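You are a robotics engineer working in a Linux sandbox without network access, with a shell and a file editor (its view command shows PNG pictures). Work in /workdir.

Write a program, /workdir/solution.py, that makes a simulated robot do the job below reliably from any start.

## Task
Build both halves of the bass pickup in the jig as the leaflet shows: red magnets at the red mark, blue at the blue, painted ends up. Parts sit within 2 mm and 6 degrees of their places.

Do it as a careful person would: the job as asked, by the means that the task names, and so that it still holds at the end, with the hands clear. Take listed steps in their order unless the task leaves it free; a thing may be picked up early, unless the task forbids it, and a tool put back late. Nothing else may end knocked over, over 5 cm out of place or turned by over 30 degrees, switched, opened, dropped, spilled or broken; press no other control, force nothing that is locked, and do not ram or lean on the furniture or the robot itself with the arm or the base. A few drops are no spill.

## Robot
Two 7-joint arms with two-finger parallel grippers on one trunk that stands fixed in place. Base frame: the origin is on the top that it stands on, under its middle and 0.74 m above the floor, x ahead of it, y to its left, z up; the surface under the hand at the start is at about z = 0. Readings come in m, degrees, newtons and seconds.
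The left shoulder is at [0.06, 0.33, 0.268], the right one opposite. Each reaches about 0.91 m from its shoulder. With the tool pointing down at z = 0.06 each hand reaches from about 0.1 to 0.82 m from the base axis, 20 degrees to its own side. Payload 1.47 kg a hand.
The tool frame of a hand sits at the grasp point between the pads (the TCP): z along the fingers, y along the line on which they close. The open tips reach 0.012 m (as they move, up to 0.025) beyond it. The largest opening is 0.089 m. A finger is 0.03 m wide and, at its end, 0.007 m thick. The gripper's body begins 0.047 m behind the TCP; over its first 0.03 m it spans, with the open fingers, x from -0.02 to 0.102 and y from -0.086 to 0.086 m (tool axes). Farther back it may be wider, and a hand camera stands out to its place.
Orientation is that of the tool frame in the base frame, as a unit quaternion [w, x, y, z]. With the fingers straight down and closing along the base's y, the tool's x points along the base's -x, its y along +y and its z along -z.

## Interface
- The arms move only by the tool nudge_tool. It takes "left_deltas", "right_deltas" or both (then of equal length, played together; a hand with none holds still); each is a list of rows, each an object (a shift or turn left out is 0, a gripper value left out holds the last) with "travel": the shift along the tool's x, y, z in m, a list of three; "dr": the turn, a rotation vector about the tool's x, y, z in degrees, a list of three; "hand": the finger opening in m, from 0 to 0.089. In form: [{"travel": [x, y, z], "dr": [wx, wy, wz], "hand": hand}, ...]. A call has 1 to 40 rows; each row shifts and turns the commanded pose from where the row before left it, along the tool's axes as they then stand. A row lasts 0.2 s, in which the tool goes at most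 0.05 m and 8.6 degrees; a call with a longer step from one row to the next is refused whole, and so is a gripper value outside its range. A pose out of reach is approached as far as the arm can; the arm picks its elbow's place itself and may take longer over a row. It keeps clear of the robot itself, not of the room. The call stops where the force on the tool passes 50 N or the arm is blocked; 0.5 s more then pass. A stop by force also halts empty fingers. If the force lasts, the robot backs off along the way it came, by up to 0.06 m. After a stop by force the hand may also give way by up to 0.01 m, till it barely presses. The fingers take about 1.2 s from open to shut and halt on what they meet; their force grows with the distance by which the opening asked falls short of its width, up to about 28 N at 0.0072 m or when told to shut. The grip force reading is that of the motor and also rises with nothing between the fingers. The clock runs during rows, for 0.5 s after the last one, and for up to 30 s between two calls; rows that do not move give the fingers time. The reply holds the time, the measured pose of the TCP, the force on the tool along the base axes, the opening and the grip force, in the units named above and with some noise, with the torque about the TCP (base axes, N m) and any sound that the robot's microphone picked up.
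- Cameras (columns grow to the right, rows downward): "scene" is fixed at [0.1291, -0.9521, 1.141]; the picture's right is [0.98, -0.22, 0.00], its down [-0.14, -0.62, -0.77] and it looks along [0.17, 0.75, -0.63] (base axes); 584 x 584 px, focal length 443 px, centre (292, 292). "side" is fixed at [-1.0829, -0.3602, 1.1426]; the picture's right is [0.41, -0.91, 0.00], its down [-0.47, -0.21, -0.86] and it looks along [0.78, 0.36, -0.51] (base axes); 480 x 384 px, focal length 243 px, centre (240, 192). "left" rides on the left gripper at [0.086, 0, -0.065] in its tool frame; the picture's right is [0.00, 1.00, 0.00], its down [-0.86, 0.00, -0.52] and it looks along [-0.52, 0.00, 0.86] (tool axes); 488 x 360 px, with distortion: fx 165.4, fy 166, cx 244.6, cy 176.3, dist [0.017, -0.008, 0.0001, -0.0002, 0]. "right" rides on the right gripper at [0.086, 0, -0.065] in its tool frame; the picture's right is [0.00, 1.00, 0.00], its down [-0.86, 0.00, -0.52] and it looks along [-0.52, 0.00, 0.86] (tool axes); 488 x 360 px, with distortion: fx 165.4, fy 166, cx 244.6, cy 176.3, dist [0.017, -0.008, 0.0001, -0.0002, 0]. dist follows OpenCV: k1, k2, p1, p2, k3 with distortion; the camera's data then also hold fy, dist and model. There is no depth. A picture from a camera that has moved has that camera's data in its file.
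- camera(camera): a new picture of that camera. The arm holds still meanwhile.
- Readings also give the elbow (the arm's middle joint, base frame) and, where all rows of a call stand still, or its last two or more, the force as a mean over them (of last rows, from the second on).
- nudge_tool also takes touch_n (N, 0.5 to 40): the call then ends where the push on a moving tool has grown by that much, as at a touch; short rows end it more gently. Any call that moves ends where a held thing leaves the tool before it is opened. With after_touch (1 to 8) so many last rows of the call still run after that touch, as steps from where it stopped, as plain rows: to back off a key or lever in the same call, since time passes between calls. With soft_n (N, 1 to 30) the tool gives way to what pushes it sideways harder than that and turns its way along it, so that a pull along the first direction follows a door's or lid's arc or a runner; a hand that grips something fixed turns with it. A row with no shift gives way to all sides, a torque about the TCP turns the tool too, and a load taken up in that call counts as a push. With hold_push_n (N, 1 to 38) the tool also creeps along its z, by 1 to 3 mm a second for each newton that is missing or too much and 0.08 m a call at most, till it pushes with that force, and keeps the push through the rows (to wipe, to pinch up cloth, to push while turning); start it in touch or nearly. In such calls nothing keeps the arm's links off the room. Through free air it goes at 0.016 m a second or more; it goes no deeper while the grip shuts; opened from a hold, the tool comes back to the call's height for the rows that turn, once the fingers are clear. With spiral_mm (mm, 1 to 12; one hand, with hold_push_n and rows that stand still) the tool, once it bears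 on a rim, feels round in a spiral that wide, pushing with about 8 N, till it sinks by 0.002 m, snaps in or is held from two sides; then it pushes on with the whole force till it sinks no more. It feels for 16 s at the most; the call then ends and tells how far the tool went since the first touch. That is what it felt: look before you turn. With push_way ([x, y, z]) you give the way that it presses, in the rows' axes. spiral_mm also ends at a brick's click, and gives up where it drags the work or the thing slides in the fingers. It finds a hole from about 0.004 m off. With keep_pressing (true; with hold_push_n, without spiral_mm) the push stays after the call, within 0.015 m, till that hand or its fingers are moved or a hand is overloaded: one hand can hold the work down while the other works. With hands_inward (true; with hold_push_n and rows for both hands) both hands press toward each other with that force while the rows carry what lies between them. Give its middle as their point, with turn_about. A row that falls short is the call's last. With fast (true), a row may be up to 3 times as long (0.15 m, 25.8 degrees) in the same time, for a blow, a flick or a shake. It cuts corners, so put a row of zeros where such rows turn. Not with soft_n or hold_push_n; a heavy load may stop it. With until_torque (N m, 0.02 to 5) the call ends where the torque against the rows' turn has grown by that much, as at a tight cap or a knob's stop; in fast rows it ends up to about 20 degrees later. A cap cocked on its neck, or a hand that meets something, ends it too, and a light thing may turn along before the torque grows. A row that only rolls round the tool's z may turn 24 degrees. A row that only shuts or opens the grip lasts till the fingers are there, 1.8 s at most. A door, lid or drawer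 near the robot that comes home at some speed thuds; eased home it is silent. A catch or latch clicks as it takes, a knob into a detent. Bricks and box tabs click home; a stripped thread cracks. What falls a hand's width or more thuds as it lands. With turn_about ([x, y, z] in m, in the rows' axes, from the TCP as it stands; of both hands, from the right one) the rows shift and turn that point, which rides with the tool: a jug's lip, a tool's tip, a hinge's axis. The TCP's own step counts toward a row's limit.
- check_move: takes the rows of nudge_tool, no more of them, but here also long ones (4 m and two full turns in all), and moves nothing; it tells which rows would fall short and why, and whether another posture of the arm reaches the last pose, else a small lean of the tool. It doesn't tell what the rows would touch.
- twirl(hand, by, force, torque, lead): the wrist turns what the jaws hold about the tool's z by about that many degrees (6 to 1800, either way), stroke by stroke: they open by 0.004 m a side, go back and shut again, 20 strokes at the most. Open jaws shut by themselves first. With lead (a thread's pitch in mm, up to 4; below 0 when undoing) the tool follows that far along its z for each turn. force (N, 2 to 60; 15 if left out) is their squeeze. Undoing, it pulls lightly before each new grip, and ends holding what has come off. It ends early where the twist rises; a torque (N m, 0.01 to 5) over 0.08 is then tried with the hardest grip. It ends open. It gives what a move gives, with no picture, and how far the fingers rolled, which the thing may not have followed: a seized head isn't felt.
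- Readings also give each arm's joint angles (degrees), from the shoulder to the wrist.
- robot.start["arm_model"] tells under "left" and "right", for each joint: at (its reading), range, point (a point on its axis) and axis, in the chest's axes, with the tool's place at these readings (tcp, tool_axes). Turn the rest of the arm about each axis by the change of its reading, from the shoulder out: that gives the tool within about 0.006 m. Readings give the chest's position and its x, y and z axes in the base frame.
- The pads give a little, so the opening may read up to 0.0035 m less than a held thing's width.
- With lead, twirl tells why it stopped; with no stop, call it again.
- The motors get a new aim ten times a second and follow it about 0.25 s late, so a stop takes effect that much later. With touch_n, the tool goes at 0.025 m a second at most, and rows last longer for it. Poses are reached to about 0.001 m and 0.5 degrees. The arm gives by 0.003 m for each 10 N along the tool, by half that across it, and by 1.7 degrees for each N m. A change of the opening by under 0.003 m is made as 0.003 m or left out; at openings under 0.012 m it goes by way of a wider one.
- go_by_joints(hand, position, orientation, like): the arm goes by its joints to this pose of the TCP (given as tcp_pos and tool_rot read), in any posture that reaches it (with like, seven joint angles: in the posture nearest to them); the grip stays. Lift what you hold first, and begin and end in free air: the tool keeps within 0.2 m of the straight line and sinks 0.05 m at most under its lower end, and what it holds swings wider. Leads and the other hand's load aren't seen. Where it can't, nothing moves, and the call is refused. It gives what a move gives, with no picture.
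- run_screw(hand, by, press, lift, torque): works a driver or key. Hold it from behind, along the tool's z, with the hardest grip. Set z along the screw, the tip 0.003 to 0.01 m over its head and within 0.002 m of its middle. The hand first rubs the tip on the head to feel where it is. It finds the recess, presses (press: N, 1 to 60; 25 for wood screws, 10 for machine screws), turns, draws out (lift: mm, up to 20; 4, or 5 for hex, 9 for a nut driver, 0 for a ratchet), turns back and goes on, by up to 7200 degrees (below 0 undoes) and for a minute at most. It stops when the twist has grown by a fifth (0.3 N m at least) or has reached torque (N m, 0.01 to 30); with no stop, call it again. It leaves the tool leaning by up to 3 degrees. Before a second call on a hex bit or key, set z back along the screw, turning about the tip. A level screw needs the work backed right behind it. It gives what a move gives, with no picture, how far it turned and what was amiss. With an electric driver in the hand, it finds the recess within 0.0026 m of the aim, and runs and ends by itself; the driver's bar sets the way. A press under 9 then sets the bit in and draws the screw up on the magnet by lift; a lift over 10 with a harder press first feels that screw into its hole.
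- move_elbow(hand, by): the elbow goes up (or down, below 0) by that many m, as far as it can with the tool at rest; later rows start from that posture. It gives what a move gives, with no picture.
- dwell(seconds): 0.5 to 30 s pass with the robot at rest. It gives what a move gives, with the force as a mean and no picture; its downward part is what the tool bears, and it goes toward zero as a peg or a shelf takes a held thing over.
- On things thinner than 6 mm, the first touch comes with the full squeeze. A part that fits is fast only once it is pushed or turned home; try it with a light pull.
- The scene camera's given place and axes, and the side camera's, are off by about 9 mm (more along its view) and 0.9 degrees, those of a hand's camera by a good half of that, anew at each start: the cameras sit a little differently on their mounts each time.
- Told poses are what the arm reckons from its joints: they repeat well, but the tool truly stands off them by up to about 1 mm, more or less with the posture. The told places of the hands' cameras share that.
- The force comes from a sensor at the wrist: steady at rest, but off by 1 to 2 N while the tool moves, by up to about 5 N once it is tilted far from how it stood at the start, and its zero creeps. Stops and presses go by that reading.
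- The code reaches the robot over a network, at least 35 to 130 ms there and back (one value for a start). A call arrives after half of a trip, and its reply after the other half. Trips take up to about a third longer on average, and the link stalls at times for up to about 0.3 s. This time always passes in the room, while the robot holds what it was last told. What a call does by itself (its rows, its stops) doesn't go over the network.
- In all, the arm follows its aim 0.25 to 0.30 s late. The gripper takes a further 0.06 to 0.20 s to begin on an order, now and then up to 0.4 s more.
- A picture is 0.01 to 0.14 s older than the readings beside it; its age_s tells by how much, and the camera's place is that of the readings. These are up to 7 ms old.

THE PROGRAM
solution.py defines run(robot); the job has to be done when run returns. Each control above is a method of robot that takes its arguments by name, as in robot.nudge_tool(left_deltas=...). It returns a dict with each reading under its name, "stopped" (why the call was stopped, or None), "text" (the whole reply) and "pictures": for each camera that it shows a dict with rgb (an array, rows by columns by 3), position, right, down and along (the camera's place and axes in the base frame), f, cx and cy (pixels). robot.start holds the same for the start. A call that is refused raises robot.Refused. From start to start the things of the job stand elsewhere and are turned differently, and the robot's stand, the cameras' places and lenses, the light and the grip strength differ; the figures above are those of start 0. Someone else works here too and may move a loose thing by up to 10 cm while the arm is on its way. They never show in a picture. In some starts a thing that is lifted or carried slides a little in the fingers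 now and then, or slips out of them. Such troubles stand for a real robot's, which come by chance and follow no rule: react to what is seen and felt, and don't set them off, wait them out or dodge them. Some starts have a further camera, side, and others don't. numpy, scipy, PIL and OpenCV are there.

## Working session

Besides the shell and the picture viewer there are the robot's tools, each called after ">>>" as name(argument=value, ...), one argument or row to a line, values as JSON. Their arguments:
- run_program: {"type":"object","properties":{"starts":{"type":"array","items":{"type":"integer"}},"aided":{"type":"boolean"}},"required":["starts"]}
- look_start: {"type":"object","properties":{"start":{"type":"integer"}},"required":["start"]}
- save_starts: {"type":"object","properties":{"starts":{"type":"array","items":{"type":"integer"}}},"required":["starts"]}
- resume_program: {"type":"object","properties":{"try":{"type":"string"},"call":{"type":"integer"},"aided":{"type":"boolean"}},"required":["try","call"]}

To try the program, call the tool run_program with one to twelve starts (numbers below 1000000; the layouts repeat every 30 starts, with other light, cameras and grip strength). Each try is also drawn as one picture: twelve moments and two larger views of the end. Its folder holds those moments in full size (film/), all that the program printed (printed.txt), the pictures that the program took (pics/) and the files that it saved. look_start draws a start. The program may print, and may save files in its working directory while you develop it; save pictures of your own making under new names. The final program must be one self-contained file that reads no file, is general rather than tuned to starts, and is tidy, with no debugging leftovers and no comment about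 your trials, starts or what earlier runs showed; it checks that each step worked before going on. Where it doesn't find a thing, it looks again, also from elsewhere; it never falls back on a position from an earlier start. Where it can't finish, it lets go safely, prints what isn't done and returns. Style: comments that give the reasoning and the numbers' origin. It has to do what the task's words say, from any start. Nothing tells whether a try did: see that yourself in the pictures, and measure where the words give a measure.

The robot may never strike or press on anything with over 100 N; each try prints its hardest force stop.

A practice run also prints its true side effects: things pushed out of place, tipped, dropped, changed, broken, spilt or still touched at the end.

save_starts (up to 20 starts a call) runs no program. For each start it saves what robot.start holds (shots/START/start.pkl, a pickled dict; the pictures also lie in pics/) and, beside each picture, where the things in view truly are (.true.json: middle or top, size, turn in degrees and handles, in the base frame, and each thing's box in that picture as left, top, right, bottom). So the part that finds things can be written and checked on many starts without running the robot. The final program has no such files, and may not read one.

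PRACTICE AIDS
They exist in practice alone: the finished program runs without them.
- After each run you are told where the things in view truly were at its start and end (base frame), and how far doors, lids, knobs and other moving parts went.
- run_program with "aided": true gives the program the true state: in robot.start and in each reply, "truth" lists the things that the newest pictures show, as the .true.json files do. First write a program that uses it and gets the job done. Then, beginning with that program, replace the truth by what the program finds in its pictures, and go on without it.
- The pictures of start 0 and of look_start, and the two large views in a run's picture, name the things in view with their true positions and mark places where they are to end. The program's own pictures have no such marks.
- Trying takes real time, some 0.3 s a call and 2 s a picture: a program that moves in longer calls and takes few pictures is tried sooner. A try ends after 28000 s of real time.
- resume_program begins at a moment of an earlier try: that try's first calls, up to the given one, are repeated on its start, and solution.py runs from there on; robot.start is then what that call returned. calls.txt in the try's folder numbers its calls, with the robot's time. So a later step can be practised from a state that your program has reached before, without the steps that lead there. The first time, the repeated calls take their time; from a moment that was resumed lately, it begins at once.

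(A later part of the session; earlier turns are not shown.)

```bash
cd /workdir; cat src/c_view.py src/d_find.py
```

```text
# --------------------------------------------------------------------------- pictures

class View:
    """One picture of a hand's camera, with the geometry that goes with it."""

    def __init__(self, picture, arm):
        self.arm, self.tool = arm, arm.pose
        self.rgb = picture["rgb"].astype(np.float32)
        self.focal = np.array([picture["f"], picture.get("fy", picture["f"])])
        self.centre = np.array([picture["cx"], picture["cy"]])
        self.dist = np.array(picture.get("dist", np.zeros(5)))
        u, _, vt = np.linalg.svd(np.transpose([picture[k] for k in ("right", "down", "along")]))
        # The picture's own position is rounded to 1 mm; the tool's reading is ten times finer.
        self.told = Pose(self.tool(arm.eye), u @ vt)
        # What blocks the view, as boxes in the tool's frame: each finger and the knuckle behind it.
        half, tip = arm.opening / 2, tip_reach(arm.opening)
        self.blinds = [([-0.0158, side * (half + 0.3 * MM), -0.06], [0.0158, side * (half + thick), end])
                       for side in (1, -1) for thick, end in ((0.011, tip + 0.5 * MM), (0.045, tip - 0.036))]

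    def past(self, kind, held):
        """The same view, for whatever shows past a thing in the hand."""
        view, points = copy.copy(self), held(corners(kind))
        view.blinds = [*self.blinds, (points.min(0) - MM, points.max(0) + MM)]
        return view

    def camera(self, mount=None):
        return self.told.varied(self.arm.mount if mount is None else mount)

    def project(self, points, mount=None):
        camera = self.camera(mount)
        local = (np.asarray(points) - camera.p) @ camera.R
        flat = np.clip(local[..., :2] / np.maximum(local[..., 2:], 1e-4), -2.2, 2.2)
        x, y = flat[..., 0], flat[..., 1]
        k1, k2, p1, p2, k3 = self.dist
        r2 = np.minimum(x * x + y * y, 4.0)
        radial = 1 + r2 * (k1 + r2 * (k2 + r2 * k3))
        bent = np.stack([x * radial + 2 * p1 * x * y + p2 * (r2 + 2 * x * x),
                         y * radial + 2 * p2 * x * y + p1 * (r2 + 2 * y * y)], -1)
        return bent * self.focal + self.centre

    def rays(self, pixels):
        matrix = np.diag([*self.focal, 1.0])
        matrix[:2, 2] = self.centre
        flat = cv2.undistortPoints(np.reshape(pixels, (-1, 1, 2)).astype(float), matrix, self.dist)
        return np.c_[flat[:, 0], np.ones(len(flat))] @ self.camera().R.T

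    def on_level(self, pixels, z):
        """Where the pixels' rays meet the level z."""
        origin, rays = self.camera().p, self.rays(pixels)
        return origin + rays * ((z - origin[2]) / np.minimum(rays[:, 2:], -1e-6))

    def sample(self, pixels, image=None):
        image = self.rgb if image is None else image
        grid = np.asarray(pixels, np.float32).reshape(-1, pixels.shape[-2], 2)
        values = cv2.remap(image, grid, None, cv2.INTER_CUBIC, borderMode=cv2.BORDER_REPLICATE)
        return values.reshape(pixels.shape[:-1] + image.shape[2:])

    def sees(self, points):
        """Which points lie in the picture and are not hidden by the hand itself."""
        pixels = self.project(points)
        height, width = self.rgb.shape[:2]
        seen = (pixels.min(-1) > 4) & (pixels[..., 0] < width - 5) & (pixels[..., 1] < height - 75)
        to_tool = self.tool.inv()
        eye = to_tool(self.camera().p)
        way = to_tool(points) - eye
        way[abs(way) < 1e-9] = 1e-9
        for blind in self.blinds:
            a, b = ((corner - eye) / way for corner in blind)
            enter, leave = np.minimum(a, b).max(-1), np.maximum(a, b).min(-1)
            seen &= (enter > leave) | (enter > 1)
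        return seen


# --------------------------------------------------------------------------- fitting outlines

# Colour keys: the weights for red, green and blue under which a shape is brighter than
# what lies around it. ANY takes an edge between any two colours.
ANY = np.zeros(3)
DARK = -np.ones(3) / np.sqrt(3)
PAINT = {"red": unit([1.0, -1.45, 0.45]), "blue": unit([0.35, -1.35, 1.0])}


def edges(points, tangents, inside, key):
    """Samples of an outline, one to a row: place, direction, a point inside, colour key."""
    points = np.asarray(points, float)
    return np.hstack([np.broadcast_to(part, points.shape) for part in (points, tangents, inside, key)])


def oblong(length, width, key, middle=(0, 0, 0), corner=3 * MM):
    """The straight sides of a level rectangle, sampled every 2.5 mm."""
    sides = []
    for along, across, span, reach in ((0, 1, length, width), (1, 0, width, length)):
        steps = np.linspace(corner - span / 2, span / 2 - corner, int(span / 0.0025) - 1)
        for sign in (1, -1):
            points = np.outer(steps, np.eye(3)[along]) + np.eye(3)[across] * sign * reach / 2
            sides.append(edges(points + middle, np.eye(3)[along], middle, key))
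    return np.vstack(sides)


def arc(middle, radius, key, start=0.0, span=2 * np.pi, count=16, inside=None):
    angle = start + span * (np.arange(count) + 0.5) / count
    cos, sin = np.cos(angle), np.sin(angle)
    return edges(np.c_[cos, sin, 0 * cos] * radius + middle, np.c_[-sin, cos, 0 * cos],
                 middle if inside is None else inside, key)


def find_edges(view, pose, outline, reach):
    """For each visible sample: its place, the edge pixel found within `reach` px across the
    outline, the direction across, and whether there was an edge at all."""
    outline = outline[view.sees(pose(outline[:, :3]))]
    points, keys = outline[:, :3], outline[:, 9:]
    if not len(points):
        return points, np.zeros((0, 2)), np.zeros((0, 2)), np.zeros(0, bool)
    pixels = view.project(pose(points))
    along = view.project(pose(points + outline[:, 3:6] * 1e-4)) - pixels
    along /= np.maximum(np.linalg.norm(along, axis=1, keepdims=True), 1e-9)
    across = along[:, ::-1] * [1, -1]
    across *= np.sign(((pixels - view.project(pose(outline[:, 6:9]))) * across).sum(1))[:, None]
    steps = np.arange(-reach - 1, reach + 1.01, 0.25)
    lines = pixels[:, None] + across[:, None] * steps[:, None]
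    profile = sum(view.sample(lines + k * along[:, None]) for k in (-0.7, 0, 0.7)) / 3
    slope = ndimage.gaussian_filter1d(profile, 2.0, axis=1, order=1) * 4
    strength = np.where(keys.any(1)[:, None], -(slope * keys[:, None]).sum(2),
                        np.linalg.norm(slope, axis=2))
    peaks = (strength == ndimage.maximum_filter1d(strength, 3, axis=1)) & (abs(steps) <= reach)
    best = np.clip((strength * peaks * np.exp(-(steps / reach) ** 2)).argmax(1), 1, len(steps) - 2)
    rows = np.arange(len(points))
    a, b, c = (strength[rows, best + k] for k in (-1, 0, 1))
    offset = steps[best] + 0.125 * np.clip((a - c) / np.minimum(a - 2 * b + c, -1e-9), -1, 1)
    found = peaks[rows, best] & (b > 2.5)       # grain alone gives up to 2 levels a pixel
    return points, pixels + across * offset[:, None], across, found


def leeway(x=0.0, y=0.0, z=0.0, roll=0.0, pitch=0.0, yaw=0.0):
    """How far a pose may be off along and about its own axes, in mm and degrees."""
    return np.maximum(np.r_[np.array([x, y, z]) * MM, np.radians([roll, pitch, yaw])], 1e-7)


MOUNT_LEEWAY = leeway(6, 6, 6, 0.6, 0.6, 0.6)   # the makers' figures for a hand's camera


def fit(views, shape, guess, loose, reaches=(4, 2.5, 1.5, 1.5), calibrate=False):
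    """The pose at which a shape's outline lies best on the edges in the views.

    `shape(eye)` gives the outline as seen from a point in its own frame. With `calibrate`
    the camera's mount is solved for, too. The pose gets a `match`: the share of the visible
    outline that lies within 0.8 px of an edge, and `seen`: the share that is visible."""
    arm = views[0].arm
    scale = np.r_[loose, MOUNT_LEEWAY] if calibrate else loose
    state = np.r_[np.zeros(6), arm.mount / MOUNT_LEEWAY] if calibrate else np.zeros(6)

    def misfit(state, pairs):
        pose = guess.varied(state[:6] * loose)
        mount = state[6:] * MOUNT_LEEWAY if calibrate else None
        return np.concatenate([((view.project(pose(points), mount) - pixels) * across).sum(1)
                               for view, (points, pixels, across, _) in zip(views, pairs)])

    for reach in reaches:
        pose = guess.varied(state[:6] * loose)
        outlines = [shape(pose.inv()(view.camera().p)) for view in views]
        pairs = [find_edges(view, pose, outline, reach) for view, outline in zip(views, outlines)]
        found = np.concatenate([pair[3] for pair in pairs])
        error = misfit(state, pairs)
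        slopes = np.transpose([(misfit(state + step * 1e-6 / scale, pairs) - error) * size / 1e-6
                               for step, size in zip(np.eye(len(state)), scale)])
        change = np.zeros(len(state))
        for tolerance in np.geomspace(reach, max(0.35, reach / 5), 5):
            # Stray edges weigh little. Neighbouring samples share their errors, so each
            # counts as good to 0.6 px only, though it scatters by 0.2.
            weight = found / (1 + ((error + slopes @ change) / tolerance) ** 2) / 0.6 ** 2
            change = -np.linalg.solve(slopes.T @ (slopes * weight[:, None]) + np.eye(len(state)),
                                      slopes.T @ (error * weight) + state)
        state = state + change
        if calibrate:
            arm.mount = state[6:] * MOUNT_LEEWAY
    pose = guess.varied(state[:6] * loose)
    pose.match = np.sum(found & (abs(misfit(state, pairs)) < 0.8)) / max(len(found), 1)
    pose.seen = len(found) / sum(map(len, outlines))
    return pose


# --------------------------------------------------------------------------- the things
# Sizes in m, measured by triangulation. A thing's frame has its origin in the middle of its
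# top face (for a magnet: of its painted end), z up and x along its length.

COLOURS = ("red", "blue")
SIZE = {"plate": (0.056, 0.026, 0.002), "coil": (0.056, 0.026, 0.016), "cover": (0.061, 0.031, 0.014),
        "jig": (0.190, 0.130, 0.018), "stand": (0.140, 0.096, 0.018),
        "bracket": (0.012, 0.034, 0.005),
        "red": (0.008, 0.008, 0.020), "blue": (0.008, 0.008, 0.020)}
JIG_TOP, BOARD_TOP, STAND_HOLE_FLOOR = SIZE["jig"][2], 0.008, 0.012
BRACKETS = np.array([[x, 0, SIZE["bracket"][2]] for x in (-0.026, 0.026)])    # from a nest's middle
NEST = {"red": np.array([-0.040, 0.022, 0]), "blue": np.array([0.040, -0.022, 0])}
MARK = {"red": np.array([-0.040, 0.051, 0]), "blue": np.array([0.040, -0.051, 0])}
MARK_SIZE = (0.062, 0.014)
HOLES = np.outer([-0.018, -0.006, 0.006, 0.018], [1, 0, 0])
HOLE_RADIUS = {"coil": 0.0041, "cover": 0.0044}
STAND_HOLES = np.array([[x, y, 0] for x in (-0.048, -0.016, 0.016, 0.048) for y in (-0.026, 0.026)])
MAGNET_RADIUS, MAGNET_LENGTH = 0.004, 0.020
BAND = (0.001, 0.0045)      # the paint's full width lies this far below the chamfered end
CAP = -UP * np.mean(BAND)

OUTLINE = {
    "jig": np.vstack([oblong(*MARK_SIZE, PAINT[c], MARK[c] + 0.3 * MM * UP, 1.5 * MM) for c in COLOURS]),
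    "plate": oblong(0.0555, 0.0256, ANY),       # its edges are rounded off a little
    **{kind: oblong(*SIZE[kind][:2], ANY) for kind in ("coil", "cover", "stand")},
}


def flat_shape(kind, holes=()):
    """The outline of a thing's top face, with those of its four holes that are open."""
    outline = np.vstack([OUTLINE[kind], *(arc(hole, HOLE_RADIUS[kind], DARK) for hole in holes)])
    return lambda eye: outline


def magnet_shape(colour, body=False):
    """The outline of a magnet's painted end and, with `body`, of its bare steel too."""
    def shape(eye):
        facing = np.arctan2(eye[1], eye[0])
        near, far = facing - np.pi / 2, facing + np.pi / 2
        key = PAINT[colour]
        parts = [arc(-UP * BAND[0], MAGNET_RADIUS, key, far if eye[2] > 0 else near, np.pi, 10, CAP),
                 arc(-UP * BAND[1], MAGNET_RADIUS, key, near, np.pi, 10, CAP)]
        for side in (near, far):
            rim = np.array([np.cos(side), np.sin(side), 0]) * MAGNET_RADIUS
            parts.append(edges(rim - np.outer(np.linspace(*BAND, 3), UP), UP, CAP, key))
            if body:
                parts.append(edges(rim - np.outer(np.linspace(0.35, 0.9, 8), UP * MAGNET_LENGTH), UP, CAP, ANY))
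        if body:
            parts.append(arc(-UP * (MAGNET_LENGTH - BAND[0]), MAGNET_RADIUS, ANY,
                             far if eye[2] < -MAGNET_LENGTH else near, np.pi, 6, CAP))
        return np.vstack(parts)
    return shape



def loose_shape(kind, body=False):
    if kind in COLOURS:
        return magnet_shape(kind, body)
    return flat_shape(kind, HOLES if kind in HOLE_RADIUS else ())


class Thing:
    def __init__(self, kind, pose):
        self.kind, self.pose = kind, pose

    @property
    def lies(self):
        """Whether it is a magnet on its side."""
        return bool(self.kind in COLOURS and self.pose.tilt > 45)


def corners(kind):
    return np.array(list(itertools.product((-0.5, 0.5), (-0.5, 0.5), (-1, 0)))) * SIZE[kind]


class Box:
    """The upright box round a thing, squared up with its longest level side."""

    def __init__(self, kind, pose):
        self.axes = about_z(heading(pose.R[:, np.argmax(np.hypot(*pose.R[:2]) * SIZE[kind])]))
        points = pose(corners(kind)) @ self.axes
        self.low, self.high = points.min(0), points.max(0)
        self.bottom, self.top = self.low[2], self.high[2]

    def distance(self, points):
        """How far points lie beside the box, seen from above; below 0 within it."""
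        local = (np.atleast_2d(points) @ self.axes)[:, :2]
        beyond = np.maximum(self.low[:2] - local, local - self.high[:2])
        return np.linalg.norm(beyond.clip(0), axis=1) + beyond.max(1).clip(None, 0)

    def filling(self):
        """Points all over its underside, 4 mm apart at most."""
        x, y = (np.linspace(a, b, int((b - a) / 0.004) + 2) for a, b in zip(self.low[:2], self.high[:2]))
        return np.array(list(itertools.product(x, y, [self.bottom]))) @ self.axes.T
# --------------------------------------------------------------------------- finding things

def paintedness(rgb, colour):
    """About 0.5 on the paint and below 0.1 on wood, copper, brass and anything grey."""
    r, g, b = np.moveaxis(rgb, -1, 0)
    if colour == "red":
        return (r - g - 1.5 * np.maximum(g - b, 0)) / (r + 15)
    return (b - np.maximum(r, g) / 2 - r / 2) / (b + 15)


def label_pixels(view):
    """The middles of the jig's red and blue labels in a picture, or None."""
    found = {colour: [] for colour in COLOURS}
    # Bluish light tints the brackets beside the blue label, and glare pales both labels.
    for colour, threshold in itertools.product(COLOURS, (0.3, 0.2, 0.4, 0.14)):
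        mask = ndimage.binary_closing(paintedness(view.rgb, colour) > threshold, iterations=2)
        blobs = ndimage.label(mask)[0]
        for index in np.flatnonzero(np.bincount(blobs.ravel()) > 60)[1:]:
            points = view.on_level(np.argwhere(blobs == index)[:, ::-1], JIG_TOP)[:, :2] / MM
            middle, sides, _ = cv2.minAreaRect(points.astype(np.float32))
            # Before the camera is calibrated, sizes may be off by a fifth.
            if np.allclose(sorted(sides, reverse=True), np.divide(MARK_SIZE, MM), rtol=0.2, atol=2):
                found[colour].append(np.r_[np.multiply(middle, MM), JIG_TOP])
    apart = np.linalg.norm(MARK["red"] - MARK["blue"])
    for pair in itertools.product(*found.values()):
        if abs(np.linalg.norm(pair[0] - pair[1]) / apart - 1) < 0.2:
            return view.project(np.array(pair))
    return None


def jig_in(view):
    """The jig's rough pose from one picture, or None."""
    pixels = label_pixels(view)
    if pixels is None:
        return None
    red, blue = view.on_level(pixels, JIG_TOP)
    return Pose((red + blue) / 2, about_z(heading(blue - red) - heading(MARK["blue"])))


def calibrate_on(views, jig):
    """Solve for the jig's pose and the camera's mount from pictures at several turns of
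    the hand: first by the labels' middles, then by their edges."""
    sightings = [(view, label_pixels(view)) for view in views]
    loose = leeway(20, 20, 0, 0, 0, 5)

    def misfit(state):
        marks = jig.varied(state[:6] * loose)(list(MARK.values()))
        return np.concatenate([state, *((view.project(marks, state[6:] * MOUNT_LEEWAY) - pixels).ravel()
                                        for view, pixels in sightings if pixels is not None)])

    state = least_squares(misfit, np.zeros(12), loss="soft_l1", f_scale=2).x
    views[0].arm.mount = state[6:] * MOUNT_LEEWAY
    return fit(views, flat_shape("jig"), jig.varied(state[:6] * loose), loose,
               (6, 4, 3, 2, 1.5, 1.5), calibrate=True)


def nearest_views(views, point, count=3):
    """The views that see a point from closest by. They are all of one arm, since the two
    arms' readings differ by a millimetre or two."""
    views = sorted(views, key=lambda view: (not view.sees(np.array([point]))[0],
                                            np.linalg.norm(view.told.p - point)))
    return [view for view in views if view.arm is views[0].arm][:count]


def colour_at(views, points):
    """The median colour at some points, in the first of the views that sees half of them."""
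    for view in views:
        seen = view.sees(points)
        if seen.mean() >= 0.5:
            return np.median(view.sample(view.project(points[seen])), axis=0)
    return np.zeros(3)


class EdgeMap:
    """The edges in all views, laid on one level of the bench and sorted by direction.
    What really lies at that level adds up from view to view; the rest is smeared out."""

    CELL, SECTORS = 2 * MM, 8

    def __init__(self, views, z):
        eyes = np.array([view.told.p[:2] for view in views])
        self.z, self.corner = z, eyes.min(0) - 0.2
        x, y = (np.arange(a, b, self.CELL) for a, b in zip(self.corner, eyes.max(0) + 0.2))
        grid = np.stack(np.meshgrid(x, y, [z], indexing="ij"), -1)[:, :, 0]
        total, weights = 0, 1e-3
        for view in views:
            picture = view.sample(view.project(grid))
            dx, dy = (cv2.Sobel(picture, -1, *order) / 8 for order in ((0, 1), (1, 0)))
            slopes = np.array([np.linalg.norm(dx * np.cos(a) + dy * np.sin(a), axis=2)
                               for a in np.arange(self.SECTORS) * np.pi / self.SECTORS])
            slopes = np.maximum(slopes - np.roll(slopes, self.SECTORS // 2, axis=0), 0)
            slopes = ndimage.maximum_filter(slopes, (1, 2, 2))
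            way = view.told.p - grid
            weight = ndimage.binary_erosion(view.sees(grid), iterations=2) * (
                way[..., 2] / np.linalg.norm(way, axis=2)) ** 4      # steep views are the sharp ones
            total, weights = total + slopes / (slopes + 8) * weight, weights + weight
        self.strength = (total / np.maximum(weights, 0.1)).astype(np.float32)

    def oblongs(self, length, width, count):
        """The best poses for a rectangle of that size, each with a `score` from 0 to 1."""
        outline = oblong(length, width, ANY)
        side = np.round(np.array([heading(np.cross(t, UP) * np.sign(np.cross(t, UP) @ p))
                                  for p, t in zip(outline[:, :3], outline[:, 3:6])])) % 360
        pad = int(np.hypot(length, width) / 2 / self.CELL) + 1
        padded = np.pad(self.strength, ((0, 0), (pad, pad), (pad, pad)))
        rows, columns = self.strength.shape[1:]
        best, best_yaw = np.zeros((2, rows, columns), np.float32)
        for yaw in np.arange(0, 180, np.degrees(1.2 / pad)):
            sides = []
            for facing in np.unique(side):
                points = outline[side == facing, :3]
                points = points[np.linspace(0, len(points) - 1, 8).astype(int)] @ about_z(yaw).T
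                plane = padded[round((facing + yaw) / 180 * self.SECTORS) % self.SECTORS]
                sides.append(sum(plane[i:i + rows, j:j + columns] for i, j in
                                 np.round(points[:, :2] / self.CELL).astype(int) + pad) / 8)
            score = (sum(sides) / 4 + np.minimum.reduce(sides)) / 2    # all four sides have to show
            best_yaw[score > best] = yaw
            best = np.maximum(best, score)
        peaks = np.argwhere((best == ndimage.maximum_filter(best, 7)) & (best > 0.2))
        poses = []
        for i, j in sorted(peaks, key=lambda peak: -best[tuple(peak)])[:count]:
            poses.append(Pose([*(self.corner + (np.array([i, j]) - 0.5) * self.CELL), self.z], about_z(best_yaw[i, j])))
            poses[-1].score = best[i, j]
        return poses


def bench_picture(view, z, cell=MM):
    """The steep part of a view as a map of the level z: its points, colours and what is seen."""
    steps = np.arange(-1, 1, cell / (view.told.p[2] - z)) * (view.told.p[2] - z) * 1.1
    grid = np.stack(np.meshgrid(view.told.p[0] + steps, view.told.p[1] + steps, [z]), -1)[:, :, 0]
    return grid, view.sample(view.project(grid)), view.sees(grid)


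def spots(image, radius, threshold):
    """Indices of the round bright spots in an image: where it curves down in every direction."""
    xx, xy, yy = (ndimage.gaussian_filter(image, 0.6 * radius, order) * (0.6 * radius) ** 2
                  for order in ((2, 0), (1, 1), (0, 2)))
    roundness = -(xx + yy) / 2 - np.hypot((xx - yy) / 2, xy)
    return np.argwhere((roundness == ndimage.maximum_filter(roundness, 5)) & (roundness > threshold))


def hole_rows(view):
    """Rows of four evenly spaced dark holes: the pixels of each row's middle and of its ends."""
    grid, colours, seen = bench_picture(view, 0.02)
    holes = np.array([grid[i, j] for i, j in spots(-np.log(colours.mean(2).clip(0) + 10), 4, 0.04)
                      if seen[i, j]]).reshape(-1, 3)
    rows = []
    for a, b in itertools.combinations(holes, 2):
        if 0.027 < np.linalg.norm(b - a) < 0.045:       # 36 mm, seen at a slant or at another level
            inner = [np.linalg.norm(holes - (a + (b - a) * t), axis=1).min() for t in (1 / 3, 2 / 3)]
            if max(inner) < 2 * MM:
                rows.append(view.project(np.array([(a + b) / 2, a, b])))
    return rows


def paint_spots(view, colour):
    """The pixels of lone spots of paint as large as a magnet's end."""
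    grid, colours, seen = bench_picture(view, 0.02)
    paint = paintedness(colours.clip(0), colour)
    ring = np.round(arc(0 * UP, 9, ANY)[:, :2]).astype(int)
    found = []
    for i, j in spots(np.maximum(paint, -0.1), 4, 0.03):
        around = paint[tuple(np.clip(ring + [i, j], 0, len(paint) - 1).T)]
        if seen[i, j] and paint[i, j] > 0.12 and np.sort(around)[-5] < 0.5 * paint[i, j]:
            found.append(view.project(grid[i, j])[None])
    return found


def triangulate(views, sightings):
    """Points on the bench that two or more views agree on. `sightings` holds for each view a
    list of pixel arrays, whose first pixel counts. Yields each point and who saw it."""
    rays = [(view, pixels, view.camera().p, unit(view.rays(pixels[0])[0]))
            for view, seen in zip(views, sightings) for pixels in seen]
    squashes = [np.eye(3) - np.outer(ray[3], ray[3]) for ray in rays]

    def meet(group):
        point = np.linalg.solve(sum(squashes[i] for i in group),
                                sum(squashes[i] @ rays[i][2] for i in group))
        return point, max(np.linalg.norm(squashes[i] @ (point - rays[i][2])) for i in group)

    groups = []
    for pair in itertools.combinations(range(len(rays)), 2):
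        a, b = (rays[i] for i in pair)
        if a[0] is not b[0] and a[3] @ b[3] < 0.97:      # rays under 14 degrees apart tell no height
            point, miss = meet(pair)
            if miss < 1.5 * MM and -0.003 < point[2] < 0.048:
                group = [i for i, ray in enumerate(rays)
                         if np.linalg.norm(squashes[i] @ (point - ray[2])) < 3 * MM]
                groups.append((-len({rays[i][0] for i in group}), miss, group))
    taken = set()
    for _, _, group in sorted(groups):
        if taken.isdisjoint(group):
            taken.update(group)
            yield meet(group)[0], [rays[i][:2] for i in group]


def best_fit(views, shape, guesses, loose):
    """The best of the fits from several first guesses; a nearly perfect one ends the search."""
    poses = []
    for guess in guesses:
        poses.append(fit(views, shape, guess, loose))
        if poses[-1].match > 0.93:
            break
    return max(poses, key=lambda pose: pose.match)


def around(pose, spread=3 * MM):
    """First guesses that together catch a thing within 5 mm of a pose."""
    return [pose.shifted([x * spread, y * spread, 0]) for x in (0, -1, 1) for y in (0, -1, 1)]


def fit_flat(views, kind, guess):
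    """A plate, coil or cover lies level, unless it fits clearly better leaning on an edge."""
    shape, level = loose_shape(kind), guess.levelled()
    pose = best_fit(views, shape, around(level), leeway(3, 3, 2, 0, 0, 4))
    if pose.match > 0.93:
        return pose
    leans = [level.varied(np.radians([0, 0, 0, *lean, 0])) for lean in ((18, 0), (-18, 0), (0, 12), (0, -12))]
    leaning = best_fit(views, shape, [guess, *leans], leeway(2, 2, 2, 12, 12, 4))
    return leaning if leaning.match > pose.match + 0.1 else pose


def distinct(things, apart):
    """Of things found twice, the better match counts."""
    kept = []
    for thing in sorted(things, key=lambda thing: -thing.pose.match):
        if thing.pose.match > 0.45 and all(np.hypot(*(thing.pose.p - other.pose.p)[:2]) > apart for other in kept):
            kept.append(thing)
    return kept


def find_holed(views):
    """Coils and covers: a coil is much darker than the bench, a cover brighter."""
    things = []
    for middle, seers in triangulate(views, [hole_rows(view) for view in views]):
        view, pixels = min(seers, key=lambda seer: np.linalg.norm(seer[0].told.p - middle))
        a, b = view.on_level(pixels[1:], middle[2])
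        guess = Pose(middle, about_z(heading(b - a)))
        face = colour_at([view], guess([[x, y, 0] for x in (-0.012, 0, 0.012) for y in (-0.007, 0.007)]))
        kind = "cover" if face.mean() > 0.8 * np.median(view.rgb) else "coil"
        things.append(Thing(kind, fit_flat(nearest_views(views, middle), kind, guess)))
    return distinct(things, 0.02)


def find_plates(views):
    """Plates lie on their risers or, once dropped, on the bench, the board or the jig."""
    things = []
    for z in (0.003, 0.010, 0.019):
        for guess in EdgeMap(views, z).oblongs(*SIZE["plate"][:2], 12):
            close = nearest_views(views, guess.p)
            face = guess([[x, y, 0] for x in (-0.02, -0.006, 0.006, 0.02) for y in (-0.006, 0, 0.006)])
            # Brass has under half as much blue as green; a highlight whitens it in one view only.
            if any(b < 0.45 * g and g > 0.6 * r for r, g, b in (colour_at([view], face) for view in close)):
                things.append(Thing("plate", fit_flat(close, "plate", guess)))
    return distinct(things, 0.02)


def find_stand(views):
    """The magnets' stand: an oblong of its size that is browner and darker than the bench."""
    for guess in EdgeMap(views, SIZE["stand"][2]).oblongs(*SIZE["stand"][:2], 6):
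        close = nearest_views(views, guess.p)
        r, g, b = colour_at(close, guess(STAND_HOLES * [1, 0.3, 1]))
        if r > 1.1 * g and g > b and g < 0.85 * colour_at(close, guess(OUTLINE["stand"][:, :3] * 1.25))[1]:
            pose = fit(close, flat_shape("stand"), guess, leeway(3, 3, 2, 0, 0, 3))
            if pose.match > 0.5:
                return pose.at_height(SIZE["stand"][2])
    return None


def lying(cap, direction):
    """A magnet that lies with its paint at `cap`, pointing along a heading; its x points up."""
    axes = about_z(direction) @ about_y(90) @ about_z(180)
    return Pose(cap - axes @ CAP, axes)


def fit_lying(views, colour, cap):
    """The steel lies where a stripe beside the paint differs from both of its sides."""
    stripe = np.array([[[0, y, -d] for d in np.linspace(0.008, 0.018, 6)] for y in (0, 0.0062, -0.0062)])

    def contrast(pose):
        middle, left, right = np.concatenate([view.sample(view.project(pose(stripe))) for view in views], 1)
        return np.minimum(*(np.linalg.norm(middle - side, axis=1) for side in (left, right))).mean()

    guess = max((lying(cap, direction) for direction in range(0, 360, 6)), key=contrast)
    return fit(views, magnet_shape(colour, True), guess, leeway(0, 1.5, 1.5, 6), (2.5, 1.5, 1.5))


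def find_magnets(views, colour, floor_under):
    """A survey's heights are good to 3 mm. That tells a magnet that stands (paint 17 mm above
    its floor) from one that lies (4 mm) and from those printed on the leaflet."""
    things = []
    for cap, seers in triangulate(views, [paint_spots(view, colour) for view in views]):
        close = nearest_views([view for view, _ in seers], cap)
        pose = fit(close, magnet_shape(colour), Pose(cap - CAP), leeway(2, 2, 2), (2, 1.5, 1.5))
        r, g, _ = colour_at(close, arc(cap * [1, 1, 0] + UP * BOARD_TOP, 0.012, ANY)[:, :3])
        floor = max(floor_under(pose.p), BOARD_TOP if g > 1.3 * r else 0)      # the board is green
        height = pose(CAP)[2] - floor
        if -0.003 < height < 0.011:
            things.append(Thing(colour, fit_lying(close, colour, np.r_[cap[:2], floor + MAGNET_RADIUS])))
        elif 0.011 <= height < 0.023:
            match, pose = pose.match, pose.at_height(floor + MAGNET_LENGTH)
            pose.match = match
            things.append(Thing(colour, pose))
    return distinct(things, 0.005)
```

```bash
cd /workdir; cat src/e_plan.py
```

```text
# --------------------------------------------------------------------------- ways to hold things

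# How far the finger tips go below a thing's top. On a plate they pass its underside by 2 mm;
# on a magnet they leave 11 mm free, of which 6 go into the coil before it is let go.
DEPTH = {"plate": 0.004, "coil": 0.010, "cover": 0.009, "red": 0.009, "blue": 0.009}
AT_EDGE = 0.0105    # this far from a finger's middle, a magnet is flush with its edge


class Grip:
    """`held` is the thing's pose in the tool, `width` what the jaws span, `room` their gap on
    either side before they shut. `drawback` counts against it when grips are compared."""

    def __init__(self, held, width, room, drawback):
        self.held, self.width, self.drawback = held, width, drawback
        self.opening = width + 2 * room
        # What the fingers sweep as they shut; they thicken from 7 mm by 1 mm in 9.
        self.fingers = np.array([[x, side * y, tip_reach(width) - up]
                                 for x in np.linspace(-0.015, 0.015, 7) for side in (1, -1)
                                 for up in (0.001, 0.008, 0.016, 0.028)
                                 for y in np.linspace(width / 2 + MM, self.opening / 2 + 0.007 + up / 9, 3)])


def from_above(kind, along=0.0, room=0.005, drawback=0.0, endwise=False, lean=0):
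    """A grip on an upright thing, which sits `along` toward the camera's side of the fingers."""
    width = SIZE[kind][0 if endwise else 1]
    axes = about_y(lean) @ pointing_down(90 * endwise).T
    return Grip(Pose([along, 0, tip_reach(width) - DEPTH[kind]], axes), width, room, drawback)


def on_its_side(direction, along, room=0.005, drawback=0.0):
    """A grip on a lying magnet. The tips aim 1.5 mm below its underside, to stop on the floor."""
    width = MAGNET_LENGTH if direction % 180 else 2 * MAGNET_RADIUS
    axes = about_z(direction) @ about_y(90)
    middle = np.array([along, 0, tip_reach(width) - MAGNET_RADIUS - 1.5 * MM])
    return Grip(Pose(middle + axes[:, 2] * MAGNET_LENGTH / 2, axes), width, room, drawback)


def grips_for(thing, to_slot):
    rooms = ((0.005, 0), (0.0025, 2))
    if thing.lies and to_slot:      # its painted end stands 12 mm clear, for the other hand to take
        return [on_its_side(0, 0.017, room, tight) for room, tight in rooms]
    if thing.lies:
        return [on_its_side(direction, along, room, tight + (direction % 180 > 0))
                for direction in (0, 90, 180) for along in (0, AT_EDGE, -AT_EDGE) for room, tight in rooms]
    if thing.kind in COLOURS:       # a lean takes the wrist away from the arm's own column
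        return [from_above(thing.kind, along, room, tight + hidden + lean / 4, lean=lean)
                for along, hidden in ((AT_EDGE, 0), (0, 1), (-AT_EDGE, 3)) for lean in (0, 12)
                for room, tight in rooms]
    return [from_above(thing.kind, along, room + MM, tight + odd, endwise)
            for along, endwise, odd in ((0, False, 0), (0.012, False, 1), (-0.012, False, 2), (0, True, 4))
            for room, tight in rooms]


def turnings(thing):
    """The poses that are the same to a thing's shape."""
    spins = [0] if thing.lies else range(0, 360, 15) if thing.kind in COLOURS else (0, 180)
    return [thing.pose.spun(degrees) for degrees in spins]


def clearance(points, boxes):
    """The least gap between some points and the boxes that stand higher than they are."""
    return min(box.distance(points[points[:, 2] < box.top]).min(initial=1.0) for box in boxes) if boxes else 1.0


HAND = np.array([[0.102, 0, -0.047], [0.102, 0, -0.09], *([x, y, -0.047] for x in (-0.02, 0.02) for y in (-0.07, 0.07))])


def strain(arm, tool):
    """How awkward a tool pose is for an arm: 0 is easy, 10 is at the limit."""
    def excess(value, scale):
        return (max(value, 0) / scale) ** 2

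    # With the fingers down, an arm reaches from 0.185 to 0.72 m from its column.
    reach = np.linalg.norm(tool.backed(0.25).p[:2] - arm.column)
    if not 0.14 < reach < 0.74:
        return np.inf
    hand = tool(HAND)
    to_columns = min(np.linalg.norm(hand[:, :2] - arm.column * [1, side], axis=1).min() for side in (1, -1))
    # The leaflet stands right behind the work and leans back by 0.73 m for each m of height.
    toward_leaflet = (hand[:, 0] - 0.73 * hand[:, 2]).max()
    return (excess(0.23 - reach, 0.015) + excess(reach - 0.66, 0.02) + excess(0.14 - to_columns, 0.015)
            + excess(toward_leaflet - 0.37, 0.02) + excess(0.055 - hand[:, 2].min(), 0.005))


class Plan:
    def __init__(self, cost, arm, thing, grip, pose):
        self.cost, self.arm, self.thing, self.grip, self.pose = cost, arm, thing, grip, pose


# --------------------------------------------------------------------------- the bench

# For each kind: how high its top ends above the jig; how far above that it first meets a
# rim (the brackets, the coil's face, the magnets' ends); and how far above it is let go.
TOP = {"plate": 0.002, "coil": 0.018, "cover": 0.020, "red": 0.022, "blue": 0.022}
RIM = {"plate": 0.005, "coil": 0.003, "cover": 0.016, "red": 0.016, "blue": 0.016}
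LET_GO = {"plate": 0.002, "coil": 0.0, "cover": 0.0, "red": 0.010, "blue": 0.010}
SPARE_SPOTS = ([0.045, 0.035, 0], [-0.045, -0.035, 0])      # the jig's two bare quarters


class Slot:
    def __init__(self, kind, half, hole=np.zeros(3)):
        self.kind, self.half, self.hole, self.filled = kind, half, hole, False

    def __str__(self):
        part = f"{self.kind} magnet" if self.kind in COLOURS else self.kind
        return f"a {part} at the {self.half} mark"


class Bench:
    """What is known to stand where, and which hand and grip suit a move best."""

    def __init__(self, arms):
        self.arms, self.jig, self.stand, self.loose = arms, None, None, []
        self.coils = {half: Pose(NEST[half]) for half in COLOURS}      # where they sit in their nests
        self.failed = []        # arms and tool poses that did not work out
        # The leaflet's order: plates, coils, red magnets, blue magnets, covers.
        self.slots = [*(Slot(kind, half) for kind in ("plate", "coil") for half in COLOURS),
                      *(Slot(half, half, hole) for half in COLOURS for hole in HOLES),
                      *(Slot("cover", half) for half in COLOURS)]

    def place_of(self, slot):
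        """A slot in the jig's frame. Magnets and covers follow the coil, which has some play."""
        base = Pose(NEST[slot.half]) if slot.kind == "plate" else self.coils[slot.half]
        return base @ Pose(slot.hole + UP * TOP[slot.kind])

    def open_holes(self, half):
        return [slot.hole for slot in self.slots if slot.kind == half and not slot.filled]

    def fixtures(self):
        boxes = [Box("jig", self.jig), *([Box("stand", self.stand)] if self.stand else [])]
        boxes += [Box("bracket", self.jig @ Pose(nest + end)) for nest in NEST.values() for end in BRACKETS]
        return boxes + [Box(slot.kind, self.jig @ self.place_of(slot)) for slot in self.slots if slot.filled]

    def floor_under(self, point):
        """The height of what a magnet at this point would rest on."""
        holes = [(self.stand(STAND_HOLES), STAND_HOLE_FLOOR)] if self.stand else []
        holes += [(self.jig(self.coils[half](HOLES)), JIG_TOP + TOP["plate"]) for half in COLOURS
                  if any(slot.filled for slot in self.slots if (slot.kind, slot.half) == ("coil", half))]
        for places, floor in holes:
            if np.linalg.norm((places - point)[:, :2], axis=1).min() < MAGNET_RADIUS and point[2] < floor + 0.024:
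                return floor
        return max([0, *(box.top for box in self.fixtures() if box.distance(point)[0] < MM and box.top < point[2])])

    def others(self, thing):
        return [Box(other.kind, other.pose) for other in self.loose if other is not thing]

    def vacant(self, thing, poses):
        """Those of the poses at which nothing loose lies in the thing's way."""
        others = self.others(thing)
        return [pose for pose in poses if clearance(Box(thing.kind, pose).filling() + UP * MM, others) > MM]

    def ways_in(self, thing, slot):
        """The poses at which a thing can be let go in a slot."""
        place = self.jig @ self.place_of(slot)
        return [pose.raised(LET_GO[slot.kind]) for pose in self.vacant(thing, [place, place.spun(180)])]

    def spare_places(self, thing):
        poses = []
        for spot in SPARE_SPOTS:
            for degrees in range(0, 360, 30 if thing.kind in COLOURS else 180):
                if thing.lies:
                    cap = about_z(degrees)[:, 0] * MAGNET_LENGTH / 3 + UP * MAGNET_RADIUS
                    poses.append(self.jig @ lying(spot + cap, degrees))
                else:
                    poses.append(self.jig @ Pose(spot + UP * SIZE[thing.kind][2], about_z(degrees)))
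        return self.vacant(thing, poses)

    def easiest(self, arm, grip, thing, poses):
        """Of several poses of a thing, the one at which a hand holds it most easily, and the cost."""
        boxes, best = self.others(thing) + self.fixtures(), (np.inf, None)
        for pose in poses:
            tool = pose @ grip.held.inv()
            cost = strain(arm, tool) + arm.twist_to(tool) / 300
            cost += 8 * sum(who is arm and np.linalg.norm(tool.p - failed.p) < 0.008
                            and np.trace(tool.R.T @ failed.R) > 2.9 for who, failed in self.failed)
            if cost < best[0]:
                fingers = tool(grip.fingers)        # the floor merely stops the tips
                fingers[:, 2] = np.maximum(fingers[:, 2], Box(thing.kind, pose).bottom + 1.5 * MM)
                gap = clearance(fingers, boxes) / MM
                cost += max(5 - gap, 0) ** 2 / 2 if gap > 0 else np.inf
                if cost < best[0]:
                    best = cost, pose
        return best

    def plans(self, thing, slot, busy):
        """Each way to bring a thing to a slot or, without a slot, to a spare place."""
        targets = self.ways_in(thing, slot) if slot else self.spare_places(thing)
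        for (arm, other), grip in itertools.product(itertools.permutations(self.arms), grips_for(thing, slot)):
            placer = (other, from_above(thing.kind, AT_EDGE)) if thing.lies and slot else (arm, grip)
            pick_cost, pose = self.easiest(arm, grip, thing, turnings(thing))
            cost = pick_cost + self.easiest(*placer, thing, targets)[0] + grip.drawback
            if cost < np.inf:
                yield Plan(cost + (arm is not busy) + 3 * (1 - thing.pose.match), arm, thing, grip, pose)

    def best_plan(self, slot, busy):
        """The easiest move that fills a slot. If there is none, or only a poor one, a move
        that sets something aside: what lies on the nest, else a part or its neighbour."""
        def near(point):
            return [thing for thing in self.loose if Box(thing.kind, thing.pose).distance(point)[0] < 0.035]

        parts = [thing for thing in self.loose if thing.kind == slot.kind]
        if not parts:
            raise Setback(f"nothing was found for {slot}")
        direct = [plan for thing in parts for plan in self.plans(thing, slot, busy)]
        best = min(direct, key=lambda plan: plan.cost, default=None)
        if best and best.cost < 25:
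            return best, slot
        for things in (near(self.jig(NEST[slot.half])), parts, [t for part in parts for t in near(part.pose.p)]):
            aside = min((plan for thing in things for plan in self.plans(thing, None, busy)),
                        key=lambda plan: plan.cost, default=None)
            if aside and (not best or aside.cost < best.cost - 10):
                return aside, None
        if not best:
            raise Setback(f"no hand can get at the part for {slot}")
        return best, slot
```

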